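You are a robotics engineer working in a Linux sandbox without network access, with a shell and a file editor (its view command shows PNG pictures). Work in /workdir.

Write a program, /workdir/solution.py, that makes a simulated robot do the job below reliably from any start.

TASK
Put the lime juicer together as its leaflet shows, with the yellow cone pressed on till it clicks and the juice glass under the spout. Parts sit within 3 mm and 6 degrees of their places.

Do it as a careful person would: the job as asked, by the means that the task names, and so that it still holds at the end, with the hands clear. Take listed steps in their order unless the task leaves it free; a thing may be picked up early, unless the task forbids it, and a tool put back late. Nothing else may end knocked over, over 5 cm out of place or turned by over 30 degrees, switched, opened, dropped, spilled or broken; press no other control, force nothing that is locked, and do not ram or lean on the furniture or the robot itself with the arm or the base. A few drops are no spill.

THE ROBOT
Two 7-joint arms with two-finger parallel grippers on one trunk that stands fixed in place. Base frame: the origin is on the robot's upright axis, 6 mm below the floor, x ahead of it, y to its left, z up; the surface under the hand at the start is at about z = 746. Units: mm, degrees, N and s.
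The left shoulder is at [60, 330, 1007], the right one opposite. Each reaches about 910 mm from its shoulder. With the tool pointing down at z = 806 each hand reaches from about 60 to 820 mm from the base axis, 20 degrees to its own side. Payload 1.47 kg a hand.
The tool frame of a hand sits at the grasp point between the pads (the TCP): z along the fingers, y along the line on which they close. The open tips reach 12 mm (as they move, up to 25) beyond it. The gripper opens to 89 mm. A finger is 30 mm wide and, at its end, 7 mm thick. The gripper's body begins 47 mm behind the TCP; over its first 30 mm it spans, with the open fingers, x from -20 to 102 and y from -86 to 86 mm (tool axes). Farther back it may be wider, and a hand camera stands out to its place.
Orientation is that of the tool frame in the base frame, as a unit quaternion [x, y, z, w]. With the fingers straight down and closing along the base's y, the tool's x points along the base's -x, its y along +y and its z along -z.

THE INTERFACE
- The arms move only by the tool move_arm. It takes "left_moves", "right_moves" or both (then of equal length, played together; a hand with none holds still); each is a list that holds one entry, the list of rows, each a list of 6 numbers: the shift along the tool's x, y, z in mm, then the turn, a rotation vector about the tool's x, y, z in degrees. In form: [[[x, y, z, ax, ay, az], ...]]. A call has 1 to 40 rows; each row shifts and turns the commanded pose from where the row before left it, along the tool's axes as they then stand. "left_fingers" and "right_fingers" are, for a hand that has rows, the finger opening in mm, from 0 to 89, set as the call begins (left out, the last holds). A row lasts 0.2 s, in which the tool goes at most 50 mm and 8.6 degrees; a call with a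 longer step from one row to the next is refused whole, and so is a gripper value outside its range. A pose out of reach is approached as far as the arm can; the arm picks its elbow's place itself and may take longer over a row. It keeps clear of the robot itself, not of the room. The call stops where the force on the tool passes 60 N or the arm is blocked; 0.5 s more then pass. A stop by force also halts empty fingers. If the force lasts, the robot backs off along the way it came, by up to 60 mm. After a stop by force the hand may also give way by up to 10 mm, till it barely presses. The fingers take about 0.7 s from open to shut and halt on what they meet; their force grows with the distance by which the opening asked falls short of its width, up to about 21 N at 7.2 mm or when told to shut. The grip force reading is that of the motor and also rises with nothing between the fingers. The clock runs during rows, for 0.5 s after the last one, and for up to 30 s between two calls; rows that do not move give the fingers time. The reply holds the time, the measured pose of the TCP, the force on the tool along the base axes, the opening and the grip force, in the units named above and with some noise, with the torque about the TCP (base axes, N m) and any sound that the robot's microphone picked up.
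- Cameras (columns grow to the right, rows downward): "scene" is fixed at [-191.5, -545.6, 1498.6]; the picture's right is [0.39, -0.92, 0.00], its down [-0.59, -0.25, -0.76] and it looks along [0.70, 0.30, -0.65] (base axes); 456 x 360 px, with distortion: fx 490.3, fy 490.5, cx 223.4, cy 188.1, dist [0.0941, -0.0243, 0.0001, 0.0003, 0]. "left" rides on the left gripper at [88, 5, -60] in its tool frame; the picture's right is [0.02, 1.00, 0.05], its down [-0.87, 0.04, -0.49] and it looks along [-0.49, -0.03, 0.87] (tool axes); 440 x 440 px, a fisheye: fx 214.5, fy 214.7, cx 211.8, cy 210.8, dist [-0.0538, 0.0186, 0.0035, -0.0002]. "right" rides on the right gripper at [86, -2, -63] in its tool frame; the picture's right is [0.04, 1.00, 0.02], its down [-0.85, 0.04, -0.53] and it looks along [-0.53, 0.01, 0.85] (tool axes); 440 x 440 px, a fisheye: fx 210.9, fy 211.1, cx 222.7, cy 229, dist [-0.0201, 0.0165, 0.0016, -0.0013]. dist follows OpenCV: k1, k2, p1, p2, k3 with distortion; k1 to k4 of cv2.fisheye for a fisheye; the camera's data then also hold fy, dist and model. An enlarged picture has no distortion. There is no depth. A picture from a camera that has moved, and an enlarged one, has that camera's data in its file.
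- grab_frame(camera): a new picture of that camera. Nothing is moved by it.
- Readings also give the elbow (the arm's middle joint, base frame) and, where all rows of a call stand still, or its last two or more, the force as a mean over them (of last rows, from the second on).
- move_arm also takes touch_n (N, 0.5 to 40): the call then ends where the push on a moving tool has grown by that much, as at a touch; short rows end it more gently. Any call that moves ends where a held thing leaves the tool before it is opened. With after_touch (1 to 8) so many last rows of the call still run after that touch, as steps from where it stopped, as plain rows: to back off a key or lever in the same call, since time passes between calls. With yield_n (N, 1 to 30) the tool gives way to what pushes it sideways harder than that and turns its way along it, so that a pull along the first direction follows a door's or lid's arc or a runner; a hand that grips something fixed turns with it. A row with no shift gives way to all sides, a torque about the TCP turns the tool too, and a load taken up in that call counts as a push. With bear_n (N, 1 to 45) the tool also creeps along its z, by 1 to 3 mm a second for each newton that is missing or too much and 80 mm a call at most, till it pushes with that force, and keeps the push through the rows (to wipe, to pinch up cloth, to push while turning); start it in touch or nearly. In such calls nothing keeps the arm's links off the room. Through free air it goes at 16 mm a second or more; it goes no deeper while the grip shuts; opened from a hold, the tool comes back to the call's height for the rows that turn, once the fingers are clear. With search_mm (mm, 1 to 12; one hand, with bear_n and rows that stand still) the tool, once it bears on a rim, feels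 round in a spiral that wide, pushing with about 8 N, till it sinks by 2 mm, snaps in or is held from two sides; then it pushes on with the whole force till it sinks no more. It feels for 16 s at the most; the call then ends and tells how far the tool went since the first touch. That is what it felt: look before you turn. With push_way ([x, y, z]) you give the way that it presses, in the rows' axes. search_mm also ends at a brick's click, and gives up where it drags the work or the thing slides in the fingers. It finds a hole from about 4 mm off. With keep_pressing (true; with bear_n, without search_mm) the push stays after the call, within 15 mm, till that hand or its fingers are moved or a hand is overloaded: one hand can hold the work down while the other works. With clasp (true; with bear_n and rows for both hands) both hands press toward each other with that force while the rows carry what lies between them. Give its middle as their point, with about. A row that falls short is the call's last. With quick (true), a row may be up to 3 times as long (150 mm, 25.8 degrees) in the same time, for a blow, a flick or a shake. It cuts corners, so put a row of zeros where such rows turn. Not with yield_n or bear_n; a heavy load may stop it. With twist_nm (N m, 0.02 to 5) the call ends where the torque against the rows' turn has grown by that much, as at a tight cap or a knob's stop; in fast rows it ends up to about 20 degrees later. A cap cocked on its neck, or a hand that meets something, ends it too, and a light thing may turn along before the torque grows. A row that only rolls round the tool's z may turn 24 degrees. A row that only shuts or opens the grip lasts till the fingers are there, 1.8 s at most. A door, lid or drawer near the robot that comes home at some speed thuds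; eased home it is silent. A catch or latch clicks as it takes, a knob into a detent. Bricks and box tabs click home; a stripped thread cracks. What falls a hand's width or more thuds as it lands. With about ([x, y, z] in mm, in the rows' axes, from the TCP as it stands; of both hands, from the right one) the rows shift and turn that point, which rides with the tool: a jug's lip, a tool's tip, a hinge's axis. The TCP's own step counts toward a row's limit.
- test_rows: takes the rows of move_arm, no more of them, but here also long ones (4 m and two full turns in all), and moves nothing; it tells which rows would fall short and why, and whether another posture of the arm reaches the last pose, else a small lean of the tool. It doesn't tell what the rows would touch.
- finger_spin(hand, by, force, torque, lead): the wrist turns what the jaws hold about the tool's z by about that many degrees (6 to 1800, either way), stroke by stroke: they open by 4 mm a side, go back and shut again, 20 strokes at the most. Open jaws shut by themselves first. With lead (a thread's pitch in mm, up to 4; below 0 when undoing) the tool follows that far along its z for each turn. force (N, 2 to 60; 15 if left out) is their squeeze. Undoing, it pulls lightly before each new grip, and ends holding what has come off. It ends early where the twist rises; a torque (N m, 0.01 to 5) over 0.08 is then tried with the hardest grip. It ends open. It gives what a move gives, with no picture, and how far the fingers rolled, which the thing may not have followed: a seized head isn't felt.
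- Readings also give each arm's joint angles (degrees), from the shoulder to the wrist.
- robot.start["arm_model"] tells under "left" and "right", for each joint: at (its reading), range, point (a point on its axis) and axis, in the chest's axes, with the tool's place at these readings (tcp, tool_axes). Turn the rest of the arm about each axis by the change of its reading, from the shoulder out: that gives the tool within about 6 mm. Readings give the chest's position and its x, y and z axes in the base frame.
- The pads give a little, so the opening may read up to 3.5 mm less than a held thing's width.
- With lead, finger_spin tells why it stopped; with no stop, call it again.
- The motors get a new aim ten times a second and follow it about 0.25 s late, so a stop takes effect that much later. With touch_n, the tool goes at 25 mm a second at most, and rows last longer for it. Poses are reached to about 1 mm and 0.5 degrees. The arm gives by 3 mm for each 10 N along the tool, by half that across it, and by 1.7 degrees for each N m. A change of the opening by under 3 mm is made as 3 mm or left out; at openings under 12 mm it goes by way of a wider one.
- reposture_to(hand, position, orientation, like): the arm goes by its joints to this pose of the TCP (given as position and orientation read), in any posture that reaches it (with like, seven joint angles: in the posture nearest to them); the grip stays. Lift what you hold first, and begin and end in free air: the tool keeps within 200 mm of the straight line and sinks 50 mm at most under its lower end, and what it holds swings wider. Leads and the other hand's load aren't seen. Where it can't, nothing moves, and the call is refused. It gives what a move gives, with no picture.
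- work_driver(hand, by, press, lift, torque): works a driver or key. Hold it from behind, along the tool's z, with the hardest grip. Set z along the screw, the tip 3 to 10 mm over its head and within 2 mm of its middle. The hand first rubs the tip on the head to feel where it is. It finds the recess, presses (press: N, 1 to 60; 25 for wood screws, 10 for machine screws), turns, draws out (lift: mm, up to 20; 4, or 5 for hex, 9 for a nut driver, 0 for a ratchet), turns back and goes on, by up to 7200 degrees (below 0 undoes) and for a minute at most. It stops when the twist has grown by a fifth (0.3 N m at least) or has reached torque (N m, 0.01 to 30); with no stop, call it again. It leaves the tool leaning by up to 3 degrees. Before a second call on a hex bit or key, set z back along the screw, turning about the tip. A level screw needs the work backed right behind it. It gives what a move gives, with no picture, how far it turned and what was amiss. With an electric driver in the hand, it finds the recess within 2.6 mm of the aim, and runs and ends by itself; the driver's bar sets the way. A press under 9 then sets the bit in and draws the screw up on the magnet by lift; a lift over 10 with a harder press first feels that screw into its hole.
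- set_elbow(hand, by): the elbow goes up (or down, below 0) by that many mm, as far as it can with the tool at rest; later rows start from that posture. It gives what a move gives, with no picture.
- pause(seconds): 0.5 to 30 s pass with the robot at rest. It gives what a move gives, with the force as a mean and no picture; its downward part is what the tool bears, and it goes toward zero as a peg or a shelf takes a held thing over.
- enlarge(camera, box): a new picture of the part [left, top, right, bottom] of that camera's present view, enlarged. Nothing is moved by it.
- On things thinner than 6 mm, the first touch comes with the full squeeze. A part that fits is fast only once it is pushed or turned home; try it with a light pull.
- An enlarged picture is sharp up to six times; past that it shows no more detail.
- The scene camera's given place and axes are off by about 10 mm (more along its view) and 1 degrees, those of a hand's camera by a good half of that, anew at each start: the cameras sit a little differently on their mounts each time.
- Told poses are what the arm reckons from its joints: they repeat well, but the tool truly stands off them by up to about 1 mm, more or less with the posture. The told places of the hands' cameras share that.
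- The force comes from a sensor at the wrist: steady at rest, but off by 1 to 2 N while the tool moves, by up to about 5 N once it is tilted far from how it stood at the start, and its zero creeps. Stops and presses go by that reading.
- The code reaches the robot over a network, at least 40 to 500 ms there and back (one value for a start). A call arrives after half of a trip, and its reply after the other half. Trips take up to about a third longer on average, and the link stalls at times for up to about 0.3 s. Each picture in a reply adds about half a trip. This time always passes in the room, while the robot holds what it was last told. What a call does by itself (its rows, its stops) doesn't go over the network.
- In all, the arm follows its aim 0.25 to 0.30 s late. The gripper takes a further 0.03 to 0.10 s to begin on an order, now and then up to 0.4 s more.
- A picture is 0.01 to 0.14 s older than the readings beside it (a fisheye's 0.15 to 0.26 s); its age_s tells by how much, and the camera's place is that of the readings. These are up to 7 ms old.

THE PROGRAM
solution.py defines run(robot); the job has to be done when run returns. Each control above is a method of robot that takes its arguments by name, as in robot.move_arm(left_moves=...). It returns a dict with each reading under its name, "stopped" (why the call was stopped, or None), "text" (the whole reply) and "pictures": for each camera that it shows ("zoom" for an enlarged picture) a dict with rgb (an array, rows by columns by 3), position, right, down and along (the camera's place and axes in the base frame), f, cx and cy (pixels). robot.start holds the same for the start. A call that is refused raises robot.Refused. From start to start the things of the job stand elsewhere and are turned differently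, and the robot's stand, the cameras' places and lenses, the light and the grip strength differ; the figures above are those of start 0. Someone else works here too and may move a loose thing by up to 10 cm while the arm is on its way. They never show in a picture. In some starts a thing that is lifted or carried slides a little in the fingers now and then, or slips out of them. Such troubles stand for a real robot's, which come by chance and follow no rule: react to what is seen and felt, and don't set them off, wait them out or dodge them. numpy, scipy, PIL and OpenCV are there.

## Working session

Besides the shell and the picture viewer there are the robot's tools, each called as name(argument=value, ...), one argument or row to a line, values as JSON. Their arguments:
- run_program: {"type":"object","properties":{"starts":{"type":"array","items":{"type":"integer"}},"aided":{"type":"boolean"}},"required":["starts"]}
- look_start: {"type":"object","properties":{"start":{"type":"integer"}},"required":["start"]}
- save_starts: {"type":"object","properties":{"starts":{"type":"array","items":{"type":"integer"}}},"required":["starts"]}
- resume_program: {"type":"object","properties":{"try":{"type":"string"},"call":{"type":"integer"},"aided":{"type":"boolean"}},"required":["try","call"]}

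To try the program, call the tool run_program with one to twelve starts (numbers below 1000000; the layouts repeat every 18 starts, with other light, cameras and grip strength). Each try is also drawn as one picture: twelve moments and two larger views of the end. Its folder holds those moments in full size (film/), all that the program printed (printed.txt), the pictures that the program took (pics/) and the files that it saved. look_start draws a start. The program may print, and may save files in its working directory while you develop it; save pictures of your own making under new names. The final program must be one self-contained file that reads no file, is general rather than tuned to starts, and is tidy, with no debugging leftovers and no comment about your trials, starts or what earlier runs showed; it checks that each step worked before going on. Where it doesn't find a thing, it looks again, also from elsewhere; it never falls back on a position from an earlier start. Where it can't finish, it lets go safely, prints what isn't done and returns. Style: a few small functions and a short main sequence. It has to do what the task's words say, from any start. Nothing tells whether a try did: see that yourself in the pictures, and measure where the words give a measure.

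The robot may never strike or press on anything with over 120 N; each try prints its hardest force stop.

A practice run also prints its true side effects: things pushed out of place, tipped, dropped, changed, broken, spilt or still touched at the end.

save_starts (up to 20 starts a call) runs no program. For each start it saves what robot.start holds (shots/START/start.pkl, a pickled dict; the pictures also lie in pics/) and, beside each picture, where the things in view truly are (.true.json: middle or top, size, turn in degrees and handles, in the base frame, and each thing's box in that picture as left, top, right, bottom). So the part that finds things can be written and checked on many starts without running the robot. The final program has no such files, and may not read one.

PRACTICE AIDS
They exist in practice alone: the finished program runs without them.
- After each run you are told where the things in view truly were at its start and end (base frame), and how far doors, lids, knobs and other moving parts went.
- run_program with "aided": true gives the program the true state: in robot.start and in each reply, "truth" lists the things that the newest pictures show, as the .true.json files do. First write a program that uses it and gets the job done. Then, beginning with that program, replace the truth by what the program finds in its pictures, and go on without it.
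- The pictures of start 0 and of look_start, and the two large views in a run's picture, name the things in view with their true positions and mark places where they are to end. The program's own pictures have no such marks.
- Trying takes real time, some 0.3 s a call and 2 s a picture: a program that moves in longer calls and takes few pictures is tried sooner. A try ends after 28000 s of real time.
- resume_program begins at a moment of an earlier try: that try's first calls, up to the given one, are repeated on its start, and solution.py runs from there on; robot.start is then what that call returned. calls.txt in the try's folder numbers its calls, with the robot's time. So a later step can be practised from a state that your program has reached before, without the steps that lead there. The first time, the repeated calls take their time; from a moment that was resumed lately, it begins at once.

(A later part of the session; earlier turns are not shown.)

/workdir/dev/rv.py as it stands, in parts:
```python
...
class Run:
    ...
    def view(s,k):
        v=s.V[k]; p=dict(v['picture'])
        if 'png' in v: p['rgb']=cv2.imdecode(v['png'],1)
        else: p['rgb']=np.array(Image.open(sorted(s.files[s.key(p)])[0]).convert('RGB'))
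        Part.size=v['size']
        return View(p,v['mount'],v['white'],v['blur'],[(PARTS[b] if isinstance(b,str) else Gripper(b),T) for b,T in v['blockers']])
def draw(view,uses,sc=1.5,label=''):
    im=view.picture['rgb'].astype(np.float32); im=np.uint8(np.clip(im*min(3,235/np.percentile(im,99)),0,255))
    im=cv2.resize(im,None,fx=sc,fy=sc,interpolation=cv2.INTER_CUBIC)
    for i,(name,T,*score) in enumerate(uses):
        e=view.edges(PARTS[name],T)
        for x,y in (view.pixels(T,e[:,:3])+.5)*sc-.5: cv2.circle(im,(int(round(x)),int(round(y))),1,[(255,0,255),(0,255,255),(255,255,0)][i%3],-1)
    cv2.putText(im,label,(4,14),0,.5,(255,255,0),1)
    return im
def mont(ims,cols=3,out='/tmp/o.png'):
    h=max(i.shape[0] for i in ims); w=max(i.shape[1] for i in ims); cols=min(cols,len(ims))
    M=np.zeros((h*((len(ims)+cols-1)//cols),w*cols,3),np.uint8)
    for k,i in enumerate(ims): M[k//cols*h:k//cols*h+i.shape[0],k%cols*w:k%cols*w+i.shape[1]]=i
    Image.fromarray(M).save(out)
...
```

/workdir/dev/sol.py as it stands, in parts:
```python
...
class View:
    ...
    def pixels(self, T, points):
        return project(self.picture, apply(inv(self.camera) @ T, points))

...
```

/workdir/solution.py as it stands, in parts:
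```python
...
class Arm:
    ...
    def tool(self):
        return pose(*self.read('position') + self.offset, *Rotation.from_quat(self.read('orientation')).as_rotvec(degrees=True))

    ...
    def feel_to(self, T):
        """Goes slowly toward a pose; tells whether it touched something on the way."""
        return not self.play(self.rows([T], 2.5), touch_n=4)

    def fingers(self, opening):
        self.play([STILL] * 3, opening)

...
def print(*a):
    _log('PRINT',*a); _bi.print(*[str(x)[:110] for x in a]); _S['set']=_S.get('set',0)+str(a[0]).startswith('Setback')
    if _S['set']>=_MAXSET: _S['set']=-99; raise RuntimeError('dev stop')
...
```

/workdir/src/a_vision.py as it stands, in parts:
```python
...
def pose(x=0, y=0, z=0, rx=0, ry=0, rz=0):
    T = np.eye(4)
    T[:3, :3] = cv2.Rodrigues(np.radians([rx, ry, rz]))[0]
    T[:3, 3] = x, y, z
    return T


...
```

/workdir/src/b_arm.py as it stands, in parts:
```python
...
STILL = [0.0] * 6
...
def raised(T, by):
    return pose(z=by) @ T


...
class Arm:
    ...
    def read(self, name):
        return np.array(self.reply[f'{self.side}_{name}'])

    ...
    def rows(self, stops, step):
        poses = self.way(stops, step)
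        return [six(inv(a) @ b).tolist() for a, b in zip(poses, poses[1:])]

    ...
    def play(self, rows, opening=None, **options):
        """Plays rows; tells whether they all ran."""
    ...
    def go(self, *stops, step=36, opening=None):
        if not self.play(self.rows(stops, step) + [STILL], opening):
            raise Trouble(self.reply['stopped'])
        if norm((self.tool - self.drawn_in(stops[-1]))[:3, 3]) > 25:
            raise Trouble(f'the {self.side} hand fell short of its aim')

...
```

View /tmp/o.png

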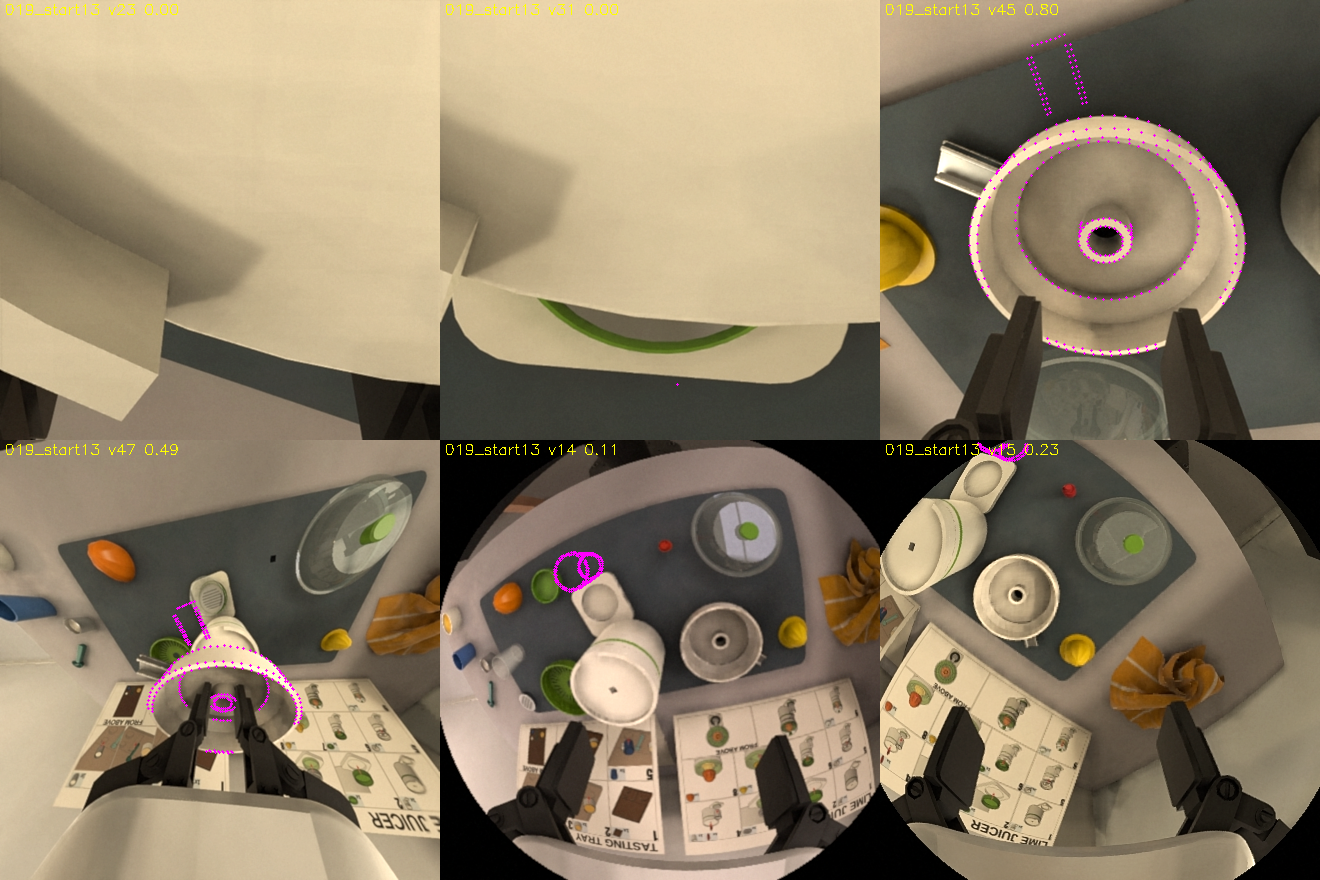

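```bash
cd /workdir && for s in 15 8; do echo == $s; grep -v '   mv' runs/019_start$s/log.txt | grep -i 'glass\|PRINT\|EVENT\|MOVED\|RESULT\|END' | grep -v ' search' | cut -c1-190; done
```

```text
== 15
[106 220s] PLAN juice glass right cost 0.3 | psi 119 lean 0 str 367 | psi 122 lean 0 str 385 crowd [0. 0.]
[110 227s]  spot juice glass v32 score 0.65 [ 495.6 -390.2  742.2] h-8.7 t0.0 ERR [-0.4 -0.2 -1.1] yaw 0.0 truetilt 0
[117 240s]  in_hand juice glass v34 slid/firm/used [0.48, 0.48, 0.48] change [-0.2 -0.7  0.1  0.1  0.2  0. ] [ 474.  -142.8  784.3] h25.9 t0.2 ERR [ 0.1 -0.8 -1. ] yaw 0.0 truetilt 0
[119 244s]  lowered juice glass tries 1 [ 0.9  0.4 -0.2]
[122 248s]  spot juice glass v35 score 0.50 [ 474.7 -142.3  764.7] h25.9 t0.1 ERR [-0.3 -0.3 -0.6] yaw 0.0 truetilt 0
[122 248s]  seated juice glass [-0.4 -0.5 -0. ] t0.1
[182 360s] TRUTH MOVED pulp sieve [561.0, -165.0, 888.0] [564.0, -165.0, 891.0] yaw 41.0 48.0 tilt 4
[184 363s] EVENT ['heard: snap']
[227 446s] INSPECT juice glass v56 0.40 [ 468.8 -143.7  764.7] h166.1 t0.0 ERR [-2.2 -0.7 -0.6] yaw 0.0 truetilt 0
[227 446s] UNSEATED juice glass [5.2 2.1 0.2] t0.6
[227 446s] PLAN juice glass right cost 3.5 | psi 141 lean 13 str 332 | psi 141 lean 14 str 335 crowd [0.  0.5]
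[230 458s]  spot juice glass v60 score 0.43 [ 470.  -143.8  764.9] h166.1 t0.2 ERR [-1.  -0.6 -0.4] yaw 0.0 truetilt 0
[230 458s] UNSEATED juice glass [3.8 2.1 0.2] t0.2
[234 464s]  in_hand juice glass v61 slid/firm/used [0.44, 0.43, 0.43] change [ 0.3  0.2 -0.2  0.1 -0.3  0. ] [ 469.9 -143.7  765. ] h166.0 t0.5 ERR [-1.2 -0.5 -0.3] yaw 0.0 truetilt 0
[236 468s]  lowered juice glass tries 1 [0.  0.3 0.2]
[239 471s]  spot juice glass v62 score 0.37 [ 474.6 -142.5  764.7] h166.0 t0.2 ERR [-0.4 -0.4 -0.6] yaw 0.0 truetilt 0
[239 471s]  seated juice glass [-0.4 -0.3 -0. ] t0.2
[249 486s] INSPECT juice glass v63 0.39 [ 473.6 -142.6  764.7] h166.1 t0.0 ERR [-1.4 -0.6 -0.6] yaw 0.0 truetilt 0
[249 486s] UNSEATED juice glass [ 3.8  0.5 -0.6] t2.3
[249 486s] PLAN juice glass right cost 3.8 | psi 141 lean 12 str 342 | psi 141 lean 14 str 335 crowd [0.5 0.5]
[252 498s]  spot juice glass v67 score 0.42 [ 475.7 -142.6  764.1] h166.1 t0.2 ERR [ 0.7 -0.4 -1.3] yaw 0.0 truetilt 0
[252 498s]  seated juice glass [-1.4 -0.5 -0.6] t0.2
[252 498s]  seated juice glass [-1.4 -0.5 -0.6] t0.2
[262 513s] INSPECT juice glass v68 0.38 [ 473.3 -142.4  764.7] h166.1 t0.0 ERR [-1.7 -0.4 -0.6] yaw 0.0 truetilt 0
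[262 513s] UNSEATED juice glass [ 4.2 -0.2 -1.2] t2.4
[262 513s] PLAN juice glass right cost 3.8 | psi 141 lean 12 str 342 | psi 141 lean 14 str 335 crowd [0.5 0.5]
[265 524s]  spot juice glass v72 score 0.39 [ 475.7 -142.   763.4] h166.0 t1.6 ERR [ 1.2 -0.7 -1.9] yaw 0.0 truetilt 0
[265 524s]  seated juice glass [-1.3 -1.1 -1.2] t1.6
[265 524s]  seated juice glass [-1.3 -1.1 -1.2] t1.6
[275 539s] INSPECT juice glass v73 0.38 [ 473.4 -142.4  764.7] h166.1 t0.0 ERR [-1.6 -0.4 -0.6] yaw 0.0 truetilt 0
[275 539s] UNSEATED juice glass [ 4.4  1.1 -1. ] t2.9
[275 539s] PLAN juice glass right cost 4.5 | psi 131 lean 18 str 335 | psi 131 lean 21 str 326 crowd [0. 0.]
[278 550s]  spot juice glass v77 score 0.41 [ 475.5 -142.8  763.7] h166.0 t1.0 ERR [ 1.1 -0.9 -1.6] yaw 0.0 truetilt 0
[278 550s]  seated juice glass [-1.3 -0.2 -1. ] t1.0
[278 550s]  seated juice glass [-1.3 -0.2 -1. ] t1.0
[288 565s] INSPECT juice glass v78 0.37 [ 473.2 -142.5  764.7] h166.1 t0.0 ERR [-1.8 -0.5 -0.6] yaw 0.0 truetilt 0
[288 565s] UNSEATED juice glass [ 3.9  0.9 -0.8] t2.3
[288 565s] PLAN juice glass right cost 3.8 | psi 141 lean 12 str 343 | psi 141 lean 14 str 335 crowd [0.5 0.5]
[291 577s]  spot juice glass v82 score 0.38 [ 475.  -142.5  763.9] h166.0 t1.3 ERR [ 0.7 -0.7 -1.4] yaw 0.0 truetilt 0
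[291 577s]  seated juice glass [-0.8 -0.4 -0.7] t1.3
[291 577s]  seated juice glass [-0.8 -0.4 -0.7] t1.3
[293 583s] PRINT The juicer is together.
[296 583s] RESULT OK cup 1.2 grid 2.0/1 spindle 0.3/-1 glass 1.2 bowl 1.0/-1 sieve 0.4 cone 0.6 cone 1.7 cover 0.3
[296 583s] END cpu 59 views 83 low elbow 1130.9
== 8
[56 140s] EVENT ['stopped in row 4 (right hand): the held thing left the tool; the commanded pose is now the measured one']
[56 140s] PRINT Setback: stopped in row 4 (right hand): the held thing left the tool; the commanded pose is now the measured one.
[73 176s] EVENT ['stopped in row 9 (right hand): the held thing left the tool; the commanded pose is now the measured one']
[73 176s] PRINT Setback: stopped in row 9 (right hand): the held thing left the tool; the commanded pose is now the measured one.
[136 317s] PLAN juice glass right cost 0.5 | psi 14 lean 0 str 521 | psi 18 lean 0 str 505 crowd [0.  0.5]
[140 323s]  spot juice glass v45 score 0.67 [ 650.  -250.1  740.2] h11.3 t0.0 ERR [ 1.  -0.1  0.8] yaw 0.0 truetilt 0
[147 336s]  in_hand juice glass v47 slid/firm/used [0.55, 0.55, 0.55] change [ 0.4  0.2 -0.1  0.1 -0.1 -0. ] [569.7 -60.  782.8] h35.5 t0.1 ERR [ 0.8 -0.   0.4] yaw 0.0 truetilt 0
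[149 339s]  lowered juice glass tries 1 [-0.3 -0.2 -0.1]
[152 343s]  spot juice glass v48 score 0.59 [569.5 -61.2 763.3] h35.5 t0.5 ERR [0.8 0.7 0.9] yaw 0.0 truetilt 0
[152 343s]  seated juice glass [ 0.4  0.6 -0. ] t0.5
[220 469s] EVENT ['heard: snap']
[225 479s] PRINT Setback: the orange cone is not where it should be.
[235 494s] INSPECT juice glass v62 0.35 [567.6 -63.1 763.3] h-153.9 t0.0 ERR [-0.4 -0.1  0.9] yaw 0.0 truetilt 0
[235 494s] UNSEATED juice glass [3.  1.1 0.5] t1.3
[235 494s] PLAN juice glass left cost 1.5 | psi -106 lean 6 str 565 | psi -106 lean 7 str 561 crowd [0.5 0.5]
[239 506s]  spot juice glass v66 score 0.52 [567.9 -63.4 763.8] h-153.9 t1.7 ERR [0.8 0.  1.4] yaw 0.0 truetilt 0
[239 506s] UNSEATED juice glass [1.9 1.8 0.5] t1.7
[243 513s]  in_hand juice glass v67 slid/firm/used [0.47, 0.46, 0.46] change [ 0.4 -0.6  0.8  0.3 -0.2  0. ] [568.3 -64.2 763. ] h-154.0 t1.5 ERR [ 0.  -0.7  0.5] yaw 0.0 truetilt 0
[245 517s]  lowered juice glass tries 1 [0.9 0.6 0.5]
[248 520s]  spot juice glass v68 score 0.54 [569.  -61.8 763.3] h-154.0 t0.2 ERR [ 0.1 -0.7  0.9] yaw 0.0 truetilt 0
[248 520s]  seated juice glass [ 0.2  0.9 -0. ] t0.2
[315 662s] INSPECT juice glass v85 0.38 [566.5 -61.9 763.3] h-153.9 t0.0 ERR [-2.5 -0.9  0.9] yaw 0.0 truetilt 0
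[315 662s] UNSEATED juice glass [4.  0.  1.7] t3.3
[315 662s] PLAN juice glass left cost 3.7 | psi -116 lean 11 str 550 | psi -116 lean 14 str 543 crowd [1.5 0.5]
[319 675s]  spot juice glass v89 score 0.44 [564.2 -63.2 765. ] h-153.9 t2.6 ERR [-3.3 -1.6  2.5] yaw 0.0 truetilt 0
[319 675s] UNSEATED juice glass [5.1 0.  1.7] t2.6
[323 682s]  in_hand juice glass v90 slid/firm/used [0.43, 0.4, 0.4] change [ 0.3 -0.2  0.4  0.   0.   0. ] [564.1 -63.5 764.6] h-153.9 t2.6 ERR [-3.4 -1.9  2.1] yaw 0.0 truetilt 0
[325 686s]  lowered juice glass tries 1 [ 0.2 -1.1  1.8]
[328 689s]  spot juice glass v91 score 0.49 [570.3 -60.7 763.3] h-153.9 t0.1 ERR [-0.7 -0.6  0.9] yaw 0.0 truetilt 0
[328 689s]  seated juice glass [-1.4  0.4 -0. ] t0.1
[342 712s] INSPECT juice glass v92 0.38 [571.  -60.3 763.3] h-153.9 t0.0 ERR [ 0.  -0.3  0.9] yaw 0.0 truetilt 0
[342 712s] UNSEATED juice glass [-3.1 -0.7  1.7] t0.9
[342 712s] PLAN juice glass left cost 3.2 | psi -116 lean 15 str 546 | psi -116 lean 14 str 543 crowd [0.5 0.5]
[346 725s]  spot juice glass v96 score 0.48 [569.8 -61.1 765. ] h-153.9 t0.7 ERR [-1.3 -1.5  2.5] yaw 0.0 truetilt 0
[346 725s]  seated juice glass [-0.9  0.6  1.7] t0.7
[346 725s]  seated juice glass [-0.9  0.6  1.7] t0.7
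[360 748s] INSPECT juice glass v97 0.39 [571.  -60.4 763.3] h-153.9 t0.0 ERR [ 0.  -0.4  0.9] yaw 0.0 truetilt 0
[360 748s] UNSEATED juice glass [-2.6 -1.1  2.1] t1.2
[360 748s] PLAN juice glass left cost 3.2 | psi -117 lean 14 str 548 | psi -116 lean 14 str 543 crowd [0.5 0.5]
[364 760s]  spot juice glass v101 score 0.50 [569.9 -61.4 765.4] h-154.0 t0.8 ERR [-1.6 -1.3  3. ] yaw 0.0 truetilt 0
[364 760s]  seated juice glass [-0.8  0.9  2.1] t0.8
[364 760s]  seated juice glass [-0.8  0.9  2.1] t0.8
[378 783s] INSPECT juice glass v102 0.39 [570.7 -60.4 763.3] h-153.9 t0.0 ERR [-0.3 -0.4  0.9] yaw 0.0 truetilt 0
[378 783s]  seated juice glass [-2.2 -0.5  1.5] t0.7
[379 790s] PRINT The juicer is together.
[382 790s] RESULT OK cup 0.5 grid 0.8/2 spindle 1.1/2 glass 1.7 bowl 1.0/3 sieve 1.7 cone 1.3 cone 0.4 cover 1.7
[382 790s] END cpu 98 views 106 low elbow 1114.9
```

```bash
cd /workdir/dev && export OMP_NUM_THREADS=1 && cat track.py && python3 track.py 019_15 'juice glass' 'drip grid' 'drip cup' 'juicer base' 'draining board'; python3 track.py 019_8 'juice glass' 'drip grid' 'juicer base'
```

```text
from rv import *
R=Run(sys.argv[1]); last={}
for k,v in enumerate(R.V):
    o=[]
    for n in sys.argv[2:]:
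        t=[t for m,t in v['truth'].items() if n in m]
        if not t: continue
        t=t[0]; s=(tuple(int(x) for x in t['centre']),t['yaw'],t['tilt'])
        if last.get(n)!=s: o.append(f'{n} {s}')
        last[n]=s
    if o: print(f"v{k} n{v['n']}",*o)
v0 n0 juice glass ((496, -390, 776), -180.0, 0) drip grid ((600, -449, 750), -38.0, 0) drip cup ((413, -281, 750), 142.0, 0) juicer base ((527, -156, 800), -104.0, 0) draining board ((534, -170, 738), -99.0, 0)
v17 n53 drip cup ((479, -148, 843), 167.0, 0)
v18 n55 drip cup ((474, -143, 784), 167.0, 0)
v19 n60 drip cup ((475, -142, 756), 167.0, 0)
v22 n71 drip grid ((481, -144, 845), 76.0, 0)
v23 n73 drip grid ((474, -142, 790), 76.0, 0)
v24 n78 drip grid ((475, -141, 759), 77.0, 0)
v33 n115 juice glass ((490, -152, 883), -145.0, 0)
v34 n117 juice glass ((474, -142, 818), -145.0, 0)
v35 n122 juice glass ((475, -142, 798), -145.0, 0)
v48 n189 juice glass ((471, -143, 798), -145.0, 0)
v62 n239 juice glass ((475, -142, 798), -145.0, 0)
v0 n0 juice glass ((649, -250, 773), -131.0, 0) drip grid ((778, -250, 746), 14.0, 0) juicer base ((620, -36, 798), -65.0, 0)
v24 n77 drip grid ((784, -246, 746), 15.0, 0)
v37 n109 drip grid ((553, -96, 834), 115.0, 0)
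v38 n111 drip grid ((569, -61, 788), 115.0, 0)
v39 n116 drip grid ((570, -60, 756), 116.0, 0)
v46 n145 juice glass ((557, -73, 881), -107.0, 0)
v47 n147 juice glass ((569, -60, 816), -106.0, 0)
v48 n152 juice glass ((569, -62, 796), -106.0, 0)
v61 n225 juice glass ((568, -63, 796), -106.0, 0)
v67 n243 juice glass ((569, -63, 796), -107.0, 0)
v68 n248 juice glass ((569, -61, 796), -107.0, 0) drip grid ((570, -60, 756), 117.0, 0)
v91 n328 juice glass ((571, -60, 796), -108.0, 0)
```

```bash
cd /workdir && awk -F'[][ ]' '$2>=168 && $2<=192' runs/019_start15/log.txt | cut -c1-200; echo; awk -F'[][ ]' '$2>=195 && $2<=224' runs/019_start8/log.txt | cut -c1-200
```

```text
[168 340s]    mv r 3 [560.2, -167.3, 914.5] F [0.1, 0.1, 0.0] o 52.5 j [19, 9, -1, 116, 3, 47, -21] e [154, -299, 1287]
[169 343s]    mv r 7 [559.6, -167.3, 975.3] F [0.4, -0.1, -0.4] o 52.5 j [18, 5, -1, 110, 2, 57, -20] e [136, -306, 1294]
[170 343s]  spot yellow cone v47 score 0.71 [ 562.3 -166.1  880.8] h-13.3 t0.0 ERR [-0.7 -1.1 -1.9] yaw 0.0 truetilt 0
[170 343s]  seated yellow cone [0.2 1.  0. ] t0.0
[171 345s]    mv r 6 [562.2, -166.2, 967.1] F [0.1, 0.2, -0.1] o 0.0 j [20, 11, -2, 103, 0, 65, 2] e [163, -294, 1284]
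[172 346s]    mv r 3 [562.1, -166.1, 950.0] F [0.5, 0.5, -0.3] o 0.0 j [20, 12, -2, 105, 0, 63, 2] e [166, -293, 1282]
[173 348s]    mv r 6 [561.9, -166.1, 942.6] F [0.3, 0.2, 0.8] o 0.0 j [20, 12, -2, 105, 0, 62, 2] e [166, -292, 1282]
[174 350s]    mv r 3 [562.3, -165.9, 942.4] F [0.3, 0.5, 2.9] o 0.0 j [20, 12, -2, 105, 0, 61, 2] e [168, -292, 1282]
[175 351s]    mv r 3 [562.8, -165.8, 942.4] F [0.1, 0.1, 5.1] o 0.0 j [20, 12, -2, 106, 0, 61, 2] e [167, -293, 1282]
[176 352s]    mv r 3 [562.8, -165.9, 942.3] F [0.1, 0.7, 7.6] o 0.0 j [20, 12, -2, 106, 0, 61, 2] e [167, -293, 1282]
[177 354s]    mv r 3 [562.5, -166.2, 942.2] F [0.2, 0.3, 10.1] o 0.0 j [20, 11, -2, 106, 0, 61, 2] e [165, -294, 1282]
[178 355s]    mv r 3 [562.4, -165.3, 942.0] F [0.0, 0.2, 12.3] o 0.0 j [20, 11, -2, 106, 0, 60, 2] e [165, -294, 1283]
[179 356s]    mv r 3 [562.8, -165.3, 942.0] F [0.0, 0.5, 15.0] o 0.0 j [20, 11, -2, 106, 0, 60, 2] e [165, -294, 1283]
[180 358s]    mv r 3 [561.9, -166.0, 941.7] F [-0.1, 0.6, 16.5] o 0.0 j [20, 11, -2, 107, 0, 60, 2] e [164, -293, 1283]
[181 359s]    mv r 3 [562.5, -165.8, 941.9] F [-0.1, 0.6, 19.1] o 0.0 j [20, 11, -2, 107, 0, 60, 2] e [164, -293, 1283]
[182 360s] TRUTH MOVED pulp sieve [561.0, -165.0, 888.0] [564.0, -165.0, 891.0] yaw 41.0 48.0 tilt 4
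[182 360s]    mv r 3 [563.1, -165.8, 941.8] F [-0.2, 0.4, 21.8] o 0.0 j [20, 11, -2, 107, 0, 59, 2] e [164, -293, 1283]
[183 362s]    mv r 3 [562.4, -165.8, 941.5] F [-0.3, 0.6, 24.0] o 0.0 j [20, 11, -2, 107, 0, 59, 2] e [163, -294, 1284]
[184 363s]    mv r 3 [562.4, -166.0, 940.6] F [-0.5, 0.7, 25.9] o 0.0 j [20, 11, -2, 107, 0, 59, 2] e [163, -295, 1284]
[184 363s] EVENT ['heard: snap']
[185 368s]    mv r 18 [561.7, -166.2, 991.6] F [0.1, 0.2, -0.3] o 0.0 j [19, 10, -2, 100, 0, 69, 2] e [159, -296, 1286]
[185 368s] PLAN orange cone right cost 2.2 | psi 25 lean 7 str 279 | psi 68 lean 7 str 490 crowd [0.  4.5]
[186 369s]    mv r 2 [561.7, -166.1, 1001.6] F [0.2, 0.3, -0.3] o 0.0 j [19, 10, -2, 98, 0, 71, 2] e [156, -297, 1285]
[187 371s]    mv r rep [385.9, -352.9, 1002.8] F [0.2, 0.6, -0.5] o 0.0 j [14, -24, -14, 133, -8, 77, -17] e [-10, -361, 1295]
[188 374s]    mv r 7 [385.7, -353.6, 849.7] F [0.1, 0.3, -0.3] o 72.0 j [13, -12, -16, 149, -8, 49, -17] e [50, -348, 1303]
[189 374s]  spot orange cone v48 score 0.89 [ 383.5 -353.9  742.2] h-8.7 t0.0 ERR [-0.5  0.1 -0.3] yaw 0.0 truetilt 0
[190 376s]    mv r 2 [385.3, -353.3, 824.5] F [0.1, 0.4, 0.0] o 72.0 j [13, -8, -16, 151, -7, 44, -18] e [68, -342, 1303]
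[191 381s]    mv r 22 [385.9, -353.3, 768.6] F [0.2, 0.4, 0.0] o 72.0 j [13, 1, -16, 152, -4, 32, -20] e [122, -330, 1298]
[192 383s]    mv r 3 [386.0, -353.3, 768.9] F [0.2, 0.3, 0.1] o 54.0 j [13, 1, -16, 152, -4, 32, -20] e [122, -330, 1298]

[195 432s]    mv l 22 [631.4, 1.5, 996.4] F [-0.1, -0.2, -0.6] o 38.9 j [10, 35, 29, 67, -16, 73, -6] e [261, 265, 1216]
[196 432s]  spot drive spindle v58 score 0.79 [654.  -20.  837.5] h25.4 t0.0 ERR [0.  0.  0.9] yaw -2.6 truetilt 0
[197 434s]    mv l 4 [651.7, -18.3, 949.1] F [0.0, -0.1, -0.5] o 38.9 j [14, 43, 27, 63, -18, 70, -6] e [283, 249, 1188]
[198 434s]  in_hand yellow cone v59 slid/firm/used [0.68, 0.66, 0.66] change [ 0.4  0.1  0.  -0.   0.  -0. ] [654.4 -20.6 917. ] h-34.8 t0.0 ERR [ 0.4 -0.6  0.7] yaw 0.0 truetilt 0
[199 436s]    mv l 4 [651.5, -17.4, 933.4] F [0.0, 0.0, -0.3] o 38.9 j [13, 43, 27, 65, -18, 68, -6] e [284, 251, 1187]
[200 439s]    mv l 11 [652.3, -18.1, 915.6] F [0.1, -0.3, 0.4] o 38.9 j [13, 44, 26, 67, -18, 65, -5] e [286, 251, 1183]
[200 439s]  lowered yellow cone tries 1 [ 0.7 -0.   0.9]
[201 441s]    mv l 3 [652.3, -18.1, 915.6] F [0.0, 0.1, -0.4] o 52.9 j [13, 44, 26, 67, -18, 65, -5] e [286, 251, 1183]
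[202 443s]    mv l 7 [651.4, -17.7, 976.3] F [-0.2, -0.2, -0.3] o 52.9 j [15, 43, 26, 58, -17, 74, -6] e [280, 246, 1189]
[203 443s]  spot yellow cone v60 score 0.74 [653.6 -19.2 882.5] h-34.8 t0.0 ERR [-0.4  0.8 -0.7] yaw 0.0 truetilt 0
[203 443s]  seated yellow cone [ 0. -1.  0.] t0.0
[204 445s]    mv l 2 [650.5, -17.4, 1005.3] F [-0.1, -0.1, -0.4] o 52.9 j [16, 43, 26, 53, -17, 79, -7] e [279, 241, 1186]
[205 447s]    mv l rep [389.2, 400.3, 1097.2] F [-0.4, -0.1, 0.0] o 52.9 j [-7, -27, -3, 121, -1, 85, -10] e [-28, 320, 1291]
[206 449s]    mv r rep [644.3, -24.4, 1004.5] F [-0.1, 0.1, 0.0] o 18.1 j [27, 35, 0, 62, 0, 77, -2] e [249, -232, 1214]
[207 450s]    mv r 3 [651.1, -20.3, 970.2] F [-0.1, -0.3, 0.0] o 0.0 j [27, 37, 0, 65, 0, 72, -2] e [254, -229, 1208]
[208 452s]    mv r 3 [651.1, -20.6, 953.2] F [0.0, -0.2, 0.0] o 0.0 j [27, 37, 0, 67, 0, 69, -2] e [254, -229, 1208]
[209 454s]    mv r 6 [652.4, -19.8, 945.2] F [-0.2, -0.3, 1.2] o 0.0 j [27, 37, 0, 68, 0, 68, -2] e [257, -228, 1205]
[210 455s]    mv r 3 [651.9, -19.7, 945.1] F [-0.1, -0.4, 3.0] o 0.0 j [27, 37, 0, 68, 0, 68, -2] e [256, -229, 1207]
[211 456s]    mv r 3 [652.8, -20.2, 944.9] F [-0.2, -0.5, 5.0] o 0.0 j [27, 37, 0, 68, 0, 68, -2] e [256, -229, 1207]
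[212 458s]    mv r 3 [652.8, -19.6, 944.7] F [-0.2, -0.5, 7.1] o 0.0 j [27, 37, 0, 69, 0, 67, -2] e [256, -229, 1207]
[213 459s]    mv r 3 [652.6, -19.6, 944.6] F [-0.3, -0.6, 9.1] o 0.0 j [27, 37, 0, 69, 0, 67, -2] e [255, -229, 1207]
[214 461s]    mv r 3 [653.4, -19.9, 944.5] F [-0.3, -0.4, 11.2] o 0.0 j [27, 37, 0, 69, 0, 67, -2] e [255, -229, 1207]
[215 462s]    mv r 3 [652.6, -19.2, 944.6] F [-0.3, -0.8, 13.2] o 0.0 j [27, 37, 0, 70, 0, 67, -2] e [253, -229, 1209]
[216 463s]    mv r 3 [652.8, -19.6, 944.5] F [0.0, -0.6, 15.0] o 0.0 j [27, 36, 0, 70, 0, 66, -2] e [254, -230, 1210]
[217 465s]    mv r 3 [652.8, -19.4, 944.4] F [-0.1, -0.8, 16.0] o 0.0 j [27, 36, 0, 70, 0, 66, -2] e [254, -230, 1210]
[218 466s]    mv r 3 [653.5, -20.0, 944.1] F [-0.3, -0.8, 18.3] o 0.0 j [27, 36, 0, 70, 0, 66, -2] e [253, -231, 1210]
[219 467s]    mv r 3 [653.2, -19.7, 944.0] F [-0.3, -1.0, 20.5] o 0.0 j [27, 36, 0, 71, 0, 65, -2] e [253, -231, 1211]
[220 469s]    mv r 3 [652.1, -20.3, 943.3] F [-0.4, -0.7, 21.8] o 0.0 j [27, 36, 0, 71, 0, 65, -2] e [252, -231, 1212]
[220 469s] EVENT ['heard: snap']
[221 473s]    mv r 18 [650.8, -20.3, 994.9] F [-0.1, -0.4, -0.2] o 0.0 j [26, 37, 1, 60, 0, 76, -2] e [256, -228, 1207]
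[221 473s] PLAN orange cone right cost 3.8 | psi 73 lean 14 str 386 | psi 68 lean 14 str 590 crowd [0.  4.5]
[222 474s]    mv r 2 [649.6, -20.4, 1004.8] F [-0.2, -0.5, 0.1] o 0.0 j [27, 37, 1, 59, 0, 78, -2] e [255, -228, 1207]
[223 477s]    mv r rep [530.7, -259.3, 1004.8] F [0.0, -0.3, 0.2] o 0.0 j [3, -2, 0, 114, 15, 65, -84] e [100, -327, 1302]
[224 479s]    mv r 7 [530.6, -259.2, 849.3] F [-0.2, -0.4, 0.5] o 72.1 j [3, 9, 0, 128, 20, 41, -92] e [158, -322, 1287]
```

```bash
cd /workdir
sed -n 168,176p runs/019_start15/calls.txt | cut -c1-150
cat src/a_vision.py src/b_arm.py > solution.py; cat >> solution.py <<'E'

def run(robot):
    robot.start['arm_model']={'right':{'point':[[60,-330,0]]}}
    robot.start['pictures']={'right':robot.grab_frame(camera='right')['pictures']['right']}
    arm=Arm(robot,'right'); L=open('log.txt','w')
    robot.grab_frame(camera='scene')
    last={}
    def show(tag):
        o=[]
        for t in arm.reply['truth']:
            s=(tuple(int(x) for x in t['centre']),t['yaw'],t['tilt'])
            if last.get(t['name'],s)!=s or (t['name'] not in last and 'glass' in t['name']): o.append(f"{t['name']} {s}")
            last[t['name']]=s
        print(tag,round(arm.reply['time_s']),arm.read('contact_force'),arm.reply.get('heard') or '',*o,file=L,flush=True)
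    touching=arm.tool; poses=[raised(touching,30)]
    for goal in (10,18,30,42):
        for _ in range(10):
            f=arm.read('contact_force')
            if f[2]>goal-2: break
            poses.append(arm.aim)
            aside=.15*f[:2]+.7*(touching-arm.tool)[:2,3]
            arm.play(arm.rows([pose(*aside,-4)@arm.aim],9)+[STILL]); show('step')
        for _ in range(8):
            arm.play([STILL]*8); show(' hold')
    arm.go(*poses[::-1],step=9); show('up')
E
```

```text
168 340.5 s move_arm
169 342.6 s move_arm
170 342.9 s enlarge
171 345.0 s move_arm
172 346.3 s move_arm
173 348.3 s move_arm
174 349.7 s move_arm
175 351.0 s move_arm
176 352.4 s move_arm
```

resume_program(
  try="019_start15",
  call=173,
  aided=true,
)

```text
start 15: the program crashed; ended at 350 s after 3 calls; force stops 0; side effects: jc small is still touched; picture: runs/020_start15/film.png
truly, at the start (base frame, mm): juicer base middle [527.0, -156.0, 800.0], turned -104.0 degrees; drip cup middle [413.0, -281.0, 750.0], turned 142.0 degrees; drip grid middle [600.0, -449.0, 750.0], turned -38.0 degrees; juice glass middle [496.0, -390.0, 776.0], turned -180.0 degrees; drive spindle middle [467.0, -55.0, 765.0], turned 81.0 degrees; juice bowl middle [600.0, -43.0, 762.0], turned 66.0 degrees; pulp sieve middle [595.0, -336.0, 757.0], turned 51.0 degrees; large cone middle [384.0, -354.0, 766.0], turned -87.0 degrees; dust cover middle [504.0, 70.0, 777.0], turned -50.0 degrees; small cone middle [659.0, 50.0, 761.0], turned 173.0 degrees; water beaker middle [366.0, -510.0, 763.0], turned -64.0 degrees; cream pot middle [429.0, -557.0, 751.0], turned -103.0 degrees; tasting spoon middle [543.0, -556.0, 740.0], turned -151.0 degrees; pudding sample middle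 [305.0, -561.0, 753.0], turned -142.0 degrees; tasting tray leaflet middle [775.0, -428.0, 875.0], turned -103.0 degrees; draining board middle [534.0, -170.0, 738.0], turned -99.0 degrees
truly, at the end (base frame, mm): juicer base middle [527.0, -156.0, 800.0], turned -104.0 degrees; drip cup middle [475.0, -142.0, 756.0], turned 167.0 degrees; drip grid middle [475.0, -141.0, 759.0], turned 77.0 degrees; juice glass middle [475.0, -142.0, 798.0], turned -145.0 degrees; drive spindle middle [563.0, -165.0, 866.0], turned 75.0 degrees; juice bowl middle [549.0, -161.0, 869.0], turned -103.0 degrees; pulp sieve middle [563.0, -165.0, 888.0], turned 66.0 degrees; large cone middle [384.0, -354.0, 766.0], turned -87.0 degrees; dust cover middle [504.0, 70.0, 777.0], turned -50.0 degrees; small cone middle [564.0, -165.0, 900.0], turned 168.0 degrees; draining board middle [534.0, -170.0, 738.0], turned -99.0 degrees; tasting tray leaflet middle [775.0, -428.0, 875.0], turned -103.0 degrees; juicer leaflet middle [913.0, 29.0, 875.0], turned -103.0 degrees; tasting spoon middle [543.0, -556.0, 740.0], turned -151.0 degrees; napkin middle [635.0, 291.0, 753.0], its own corners [[653.0, 357.0, 734.0], [541.0, 285.0, 737.0], [593.0, 170.0, 734.0], [737.0, 350.0, 736.0]], 29% lying open; water beaker middle [366.0, -510.0, 763.0], turned -64.0 degrees
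Traceback (most recent call last):
  File "solution.py", line 681, in run
    arm.play(arm.rows([pose(*aside,-4)@arm.aim],9)+[STILL]); show('step')
                                                             ~~~~^^^^^^^^
  File "solution.py", line 670, in show
    s=(tuple(int(x) for x in t['centre']),t['yaw'],t['tilt'])
                                          ~^^^^^^^
KeyError: 'yaw'
```

```bash
cd /workdir && sed -i "s/t\['yaw'\],t\['tilt'\])/t.get('yaw'),t.get('tilt'))/" solution.py && cp solution.py dev/press_test.py
```

```text
(no output)
```

resume_program(
  try="019_start15",
  call=173,
  aided=true,
)

```text
start 15: the program ran to its end; ended at 438 s after 44 calls; force stops 0; side effects: none; picture: runs/021_start15/film.png
truly, at the start (base frame, mm): juicer base middle [527.0, -156.0, 800.0], turned -104.0 degrees; drip cup middle [413.0, -281.0, 750.0], turned 142.0 degrees; drip grid middle [600.0, -449.0, 750.0], turned -38.0 degrees; juice glass middle [496.0, -390.0, 776.0], turned -180.0 degrees; drive spindle middle [467.0, -55.0, 765.0], turned 81.0 degrees; juice bowl middle [600.0, -43.0, 762.0], turned 66.0 degrees; pulp sieve middle [595.0, -336.0, 757.0], turned 51.0 degrees; large cone middle [384.0, -354.0, 766.0], turned -87.0 degrees; dust cover middle [504.0, 70.0, 777.0], turned -50.0 degrees; small cone middle [659.0, 50.0, 761.0], turned 173.0 degrees; water beaker middle [366.0, -510.0, 763.0], turned -64.0 degrees; cream pot middle [429.0, -557.0, 751.0], turned -103.0 degrees; tasting spoon middle [543.0, -556.0, 740.0], turned -151.0 degrees; pudding sample middle [305.0, -561.0, 753.0], turned -142.0 degrees; tasting tray leaflet middle [775.0, -428.0, 875.0], turned -103.0 degrees; draining board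 middle [534.0, -170.0, 738.0], turned -99.0 degrees
truly, at the end (base frame, mm): juicer base middle [527.0, -156.0, 800.0], turned -104.0 degrees; drip cup middle [476.0, -142.0, 756.0], turned 167.0 degrees; drip grid middle [475.0, -142.0, 759.0], turned 77.0 degrees; juice glass middle [455.0, -149.0, 798.0], turned -145.0 degrees; juice bowl middle [548.0, -162.0, 869.0], turned -101.0 degrees; pulp sieve middle [562.0, -166.0, 888.0], turned 56.0 degrees; large cone middle [384.0, -354.0, 766.0], turned -87.0 degrees; dust cover middle [504.0, 70.0, 777.0], turned -50.0 degrees; small cone middle [563.0, -165.0, 899.0], turned 169.0 degrees; draining board middle [534.0, -170.0, 738.0], turned -99.0 degrees; tasting tray leaflet middle [775.0, -428.0, 875.0], turned -103.0 degrees; juicer leaflet middle [913.0, 29.0, 875.0], turned -103.0 degrees; napkin middle [635.0, 291.0, 753.0], its own corners [[653.0, 357.0, 734.0], [541.0, 285.0, 737.0], [593.0, 170.0, 734.0], [737.0, 350.0, 736.0]], 29% lying open
```

```bash
cd /workdir && cut -c1-200 runs/021_start15/log.txt; cd dev; python3 track.py 019_15 sieve 'juice bowl'
```

```text
step 350 [0.3 0.3 5.3]  juice glass ((475, -142, 798), -145.0, 0)
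step 351 [0.1 0.5 9.7]  small cone ((564, -165, 900), 168.0, 2)
 hold 354 [0.3 0.6 9.8]  small cone ((565, -165, 900), 168.0, 1)
 hold 356 [0.  0.4 9.7]  juice glass ((474, -142, 798), -145.0, 0) pulp sieve ((564, -164, 888), 66.0, 0)
 hold 358 [ 0.1  0.5 10. ]  juice bowl ((550, -161, 869), -103.0, 0) pulp sieve ((563, -164, 888), 55.0, 0)
 hold 361 [0.  0.6 9.9]  juice glass ((474, -143, 798), -145.0, 0)
 hold 363 [0.1 0.4 9.8]  juice glass ((473, -143, 798), -145.0, 0)
 hold 365 [0.2 0.6 9.8] 
 hold 368 [ 0.1  0.6 10. ] 
 hold 370 [0.1 0.5 9.8]  juice glass ((472, -143, 798), -145.0, 0)
step 371 [-0.1  0.4 15.2]  juice bowl ((549, -161, 869), -103.0, 0) small cone ((565, -164, 900), 168.0, 2)
step 372 [-0.2  0.4 19.1]  small cone ((564, -165, 900), 168.0, 1)
 hold 375 [ 0.   0.5 18.8]  juice glass ((471, -143, 798), -145.0, 0) juice bowl ((548, -161, 869), -103.0, 0) pulp sieve ((562, -165, 888), 55.0, 0)
 hold 377 [-0.1  0.4 19.3]  juice glass ((470, -144, 798), -145.0, 0) pulp sieve ((561, -165, 888), 55.0, 0)
 hold 379 [ 0.   0.7 19.1]  juice glass ((469, -144, 798), -145.0, 0)
 hold 382 [-0.2  0.7 19.3]  juice glass ((468, -144, 798), -145.0, 0) juice bowl ((548, -162, 869), -103.0, 0)
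 hold 384 [-0.1  0.7 19.3]  juice glass ((468, -145, 798), -145.0, 0)
 hold 386 [-0.1  0.5 19.2]  juice glass ((467, -145, 798), -145.0, 0)
 hold 389 [ 0.1  0.5 19.3]  juice glass ((466, -145, 798), -145.0, 0)
 hold 391 [ 0.1  0.6 18.8]  juice glass ((465, -145, 798), -145.0, 0)
step 392 [-0.2  0.7 24. ]  pulp sieve ((562, -165, 888), 55.0, 0) small cone ((565, -165, 900), 168.0, 1)
step 393 [-0.6  0.5 28.4] snap juice glass ((464, -146, 798), -145.0, 0) small cone ((565, -164, 899), 168.0, 2)
 hold 396 [-0.7  0.6 28.3]  juice glass ((463, -146, 798), -145.0, 0)
 hold 398 [-0.4  0.7 28. ]  drip grid ((475, -142, 759), 77.0, 0)
 hold 400 [-0.6  0.5 28.1]  juice glass ((462, -146, 798), -145.0, 0)
 hold 403 [-0.6  0.5 28.4]  drip cup ((476, -142, 756), 167.0, 0) juice glass ((461, -147, 798), -145.0, 0)
 hold 405 [-0.7  0.4 28.4]  juice glass ((460, -147, 798), -145.0, 0) juice bowl ((548, -162, 869), -102.0, 0)
 hold 408 [-0.5  0.5 27.9] 
 hold 410 [-0.8  0.6 28.7]  juice glass ((459, -147, 798), -145.0, 0) pulp sieve ((562, -165, 888), 56.0, 0)
 hold 412 [-0.5  0.4 28.4]  juice glass ((459, -148, 798), -145.0, 0)
step 413 [-0.5  0.8 32.9]  pulp sieve ((562, -166, 888), 56.0, 0) small cone ((565, -165, 899), 168.0, 2)
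step 414 [-0.9  0.4 38.4]  juice glass ((458, -148, 798), -145.0, 0) juice bowl ((549, -162, 869), -102.0, 0) pulp sieve ((562, -165, 888), 56.0, 0) small cone ((565, -164, 899), 168.0, 3)
step 416 [-1.1  0.2 43.5]  juice bowl ((548, -162, 869), -102.0, 0) pulp sieve ((562, -166, 888), 56.0, 0) small cone ((565, -165, 899), 168.0, 2)
 hold 418 [-0.8  0.9 43.1] 
 hold 420 [-1.   0.7 43.5]  juice glass ((457, -148, 798), -145.0, 0) small cone ((565, -165, 899), 169.0, 2)
 hold 423 [-1.1  0.9 43.7] 
 hold 425 [-1.   0.5 43.9]  juice glass ((456, -149, 798), -145.0, 0)
 hold 427 [-0.7  0.8 43.2]  juice glass ((455, -149, 798), -145.0, 0)
 hold 430 [-1.2  0.6 43.8] 
 hold 432 [-0.8  0.8 43.2] 
 hold 434 [-0.9  0.6 43.6] 
up 438 [ 0.2  0.1 -0.3]  juice bowl ((548, -162, 869), -101.0, 0) small cone ((563, -165, 899), 169.0, 0)
v0 n0 sieve ((595, -336, 757), 51.0, 0) juice bowl ((600, -43, 762), 66.0, 0)
v37 n131 juice bowl ((563, -171, 953), -105.0, 0)
v38 n133 juice bowl ((549, -161, 936), -105.0, 0)
v39 n138 juice bowl ((549, -161, 869), -103.0, 0)
v41 n147 sieve ((556, -181, 973), 66.0, 0)
v42 n149 sieve ((563, -165, 930), 66.0, 0)
v43 n154 sieve ((563, -165, 888), 66.0, 0)
v48 n189 sieve ((563, -165, 888), 48.0, 0) juice bowl ((548, -162, 869), -105.0, 0)
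```

```bash
cd /workdir
grep -h -B1 'heard: snap' runs/*/log.txt | grep ' mv' | sed 's/.*F \(\[[^]]*\]\).*/\1/' | tr '\n' ' '
python3 - <<'E'
s=open('dev/press_test.py').read()
i=s.index("    touching=arm.tool; poses")
s=s[:i]+'''    tool=arm.tool; arm.fingers(0); show('start')
    inward=(arm.shoulder-tool[:3,3])[:2]; inward/=norm(inward)
    for force in (14,17,20,23,26,32,40,40,40):
        arm.go(raised(tool,4),step=10); arm.feel_to(raised(tool,-8)); a=arm.tool; t=arm.reply['time_s']
        arm.play(arm.rows([pose(*10*inward,-50)@arm.tool],5),touch_n=force); show(f'stroke {force} {np.round((arm.tool-a)[:3,3],1)} {arm.reply["time_s"]-t:.1f}s {str(arm.reply["stopped"])[:60]}')
    arm.go(raised(tool,30),step=9); show('up')
'''
open('solution.py','w').write(s)
E
```

```text
[-0.1, -0.3, 8.8] [-0.5, 0.0, -0.1] [0.7, 0.5, -0.4] [-0.5, 0.7, 25.9] [-0.4, -0.7, 21.8] 
```

resume_program(
  try="019_start15",
  call=173,
  aided=true,
)

```text
start 15: the program ran to its end; ended at 396 s after 31 calls; force stops 0; side effects: none; picture: runs/022_start15/film.png
truly, at the start (base frame, mm): juicer base middle [527.0, -156.0, 800.0], turned -104.0 degrees; drip cup middle [413.0, -281.0, 750.0], turned 142.0 degrees; drip grid middle [600.0, -449.0, 750.0], turned -38.0 degrees; juice glass middle [496.0, -390.0, 776.0], turned -180.0 degrees; drive spindle middle [467.0, -55.0, 765.0], turned 81.0 degrees; juice bowl middle [600.0, -43.0, 762.0], turned 66.0 degrees; pulp sieve middle [595.0, -336.0, 757.0], turned 51.0 degrees; large cone middle [384.0, -354.0, 766.0], turned -87.0 degrees; dust cover middle [504.0, 70.0, 777.0], turned -50.0 degrees; small cone middle [659.0, 50.0, 761.0], turned 173.0 degrees; water beaker middle [366.0, -510.0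, 763.0], turned -64.0 degrees; cream pot middle [429.0, -557.0, 751.0], turned -103.0 degrees; tasting spoon middle [543.0, -556.0, 740.0], turned -151.0 degrees; pudding sample middle [305.0, -561.0, 753.0], turned -142.0 degrees; tasting tray leaflet middle [775.0, -428.0, 875.0], turned -103.0 degrees; draining board middle [534.0, -170.0, 738.0], turned -99.0 degrees
truly, at the end (base frame, mm): juicer base middle [527.0, -156.0, 800.0], turned -104.0 degrees; drip cup middle [475.0, -142.0, 756.0], turned 167.0 degrees; drip grid middle [475.0, -141.0, 759.0], turned 77.0 degrees; juice glass middle [471.0, -143.0, 798.0], turned -145.0 degrees; juice bowl middle [549.0, -161.0, 869.0], turned -103.0 degrees; pulp sieve middle [563.0, -164.0, 888.0], turned 66.0 degrees; large cone middle [384.0, -354.0, 766.0], turned -87.0 degrees; dust cover middle [504.0, 70.0, 777.0], turned -50.0 degrees; small cone middle [563.0, -165.0, 899.0], turned 168.0 degrees; draining board middle [534.0, -170.0, 738.0], turned -99.0 degrees; tasting tray leaflet middle [775.0, -428.0, 875.0], turned -103.0 degrees; juicer leaflet middle [913.0, 29.0, 875.0], turned -103.0 degrees; napkin middle [635.0, 291.0, 753.0], its own corners [[653.0, 357.0, 734.0], [541.0, 285.0, 737.0], [593.0, 170.0, 734.0], [737.0, 350.0, 736.0]], 29% lying open; water beaker middle [366.0, -510.0, 763.0], turned -64.0 degrees
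```

```bash
cd /workdir && cut -c1-300 runs/022_start15/log.txt
```

```text
start 350 [0.2 0.2 0.7]  juice glass ((475, -142, 798), -145.0, 0)
stroke 14 [ 0.5 -0.1 -0.1] 1.7s stopped in row 4 (right hand): the force on the tool changed 355 [0.2 0.2 0.9]  small cone ((563, -166, 901), 168.0, 0)
stroke 17 [ 0.9 -0.1  0. ] 1.7s stopped in row 5 (right hand): the force on the tool changed 359 [0.  0.3 1.4]  small cone ((563, -165, 901), 168.0, 0)
stroke 20 [ 0.   0.1 -0.1] 1.8s stopped in row 5 (right hand): the force on the tool changed 364 [0.4 0.  1.9]  juice bowl ((548, -162, 869), -103.0, 0) small cone ((563, -165, 900), 168.0, 0)
stroke 23 [-0.2  0.2 -1.2] 1.9s stopped in row 6 (right hand): the force on the tool changed 368 [ 0.4  0.3 -0.3] snap juice glass ((474, -142, 798), -145.0, 0) pulp sieve ((562, -165, 888), 66.0, 0) small cone ((563, -165, 899), 168.0, 0)
stroke 26 [2.2 0.8 0. ] 2.1s stopped in row 7 (right hand): the force on the tool changed 373 [0.  0.1 2.1]  juice bowl ((548, -161, 869), -103.0, 0)
stroke 32 [2.8 0.8 0.2] 2.3s stopped in row 8 (right hand): the force on the tool changed 378 [0.  0.2 1.9]  juice glass ((474, -143, 798), -145.0, 0) juice bowl ((549, -161, 869), -103.0, 0) small cone ((564, -165, 899), 168.0, 1)
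stroke 40 [3.6 0.7 0. ] 2.6s stopped in row 9 (right hand): the force on the tool changed 384 [-0.2  0.3  2.5]  juice glass ((473, -143, 798), -145.0, 0) pulp sieve ((563, -165, 888), 66.0, 0) small cone ((567, -164, 899), 168.0, 4)
stroke 40 [ 3.4  2.4 -0.2] 2.6s stopped in row 9 (right hand): the force on the tool changed 389 [-0.1  0.1  2.5]  juice glass ((472, -143, 798), -145.0, 0) small cone ((565, -163, 899), 168.0, 3)
stroke 40 [3.6 2.7 0.1] 2.6s stopped in row 9 (right hand): the force on the tool changed 394 [-0.1  0.3  2.5]  juice glass ((471, -143, 798), -145.0, 0) pulp sieve ((563, -164, 888), 66.0, 0) small cone ((566, -162, 899), 168.0, 4)
up 396 [-0.2  0.4 -0.5]  small cone ((563, -165, 899), 168.0, 0)
```

```bash
cd /workdir && export OMP_NUM_THREADS=1 && cat > dev/g1.py <<'E'
from rv import *
ims=[]
for r,k in (('019_15',63),('019_8',85)):
    R=Run(r)
    for j in range(k,k+4):
        u=[u for u in R.V[j]['uses'] if u[0]=='juice glass'][-1:]
        v=R.view(j); im=draw(v,u,3)
        c=(v.pixels(u[0][1],np.array([[0,0,35.]]))[0]*3).astype(int)
        im=np.pad(im,((200,200),(200,200),(0,0)))[c[1]+30:c[1]+370,c[0]+30:c[0]+370]
        ims.append(im)
mont(ims,4)
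E
cd dev && python3 g1.py
```

```text
(no output)
```

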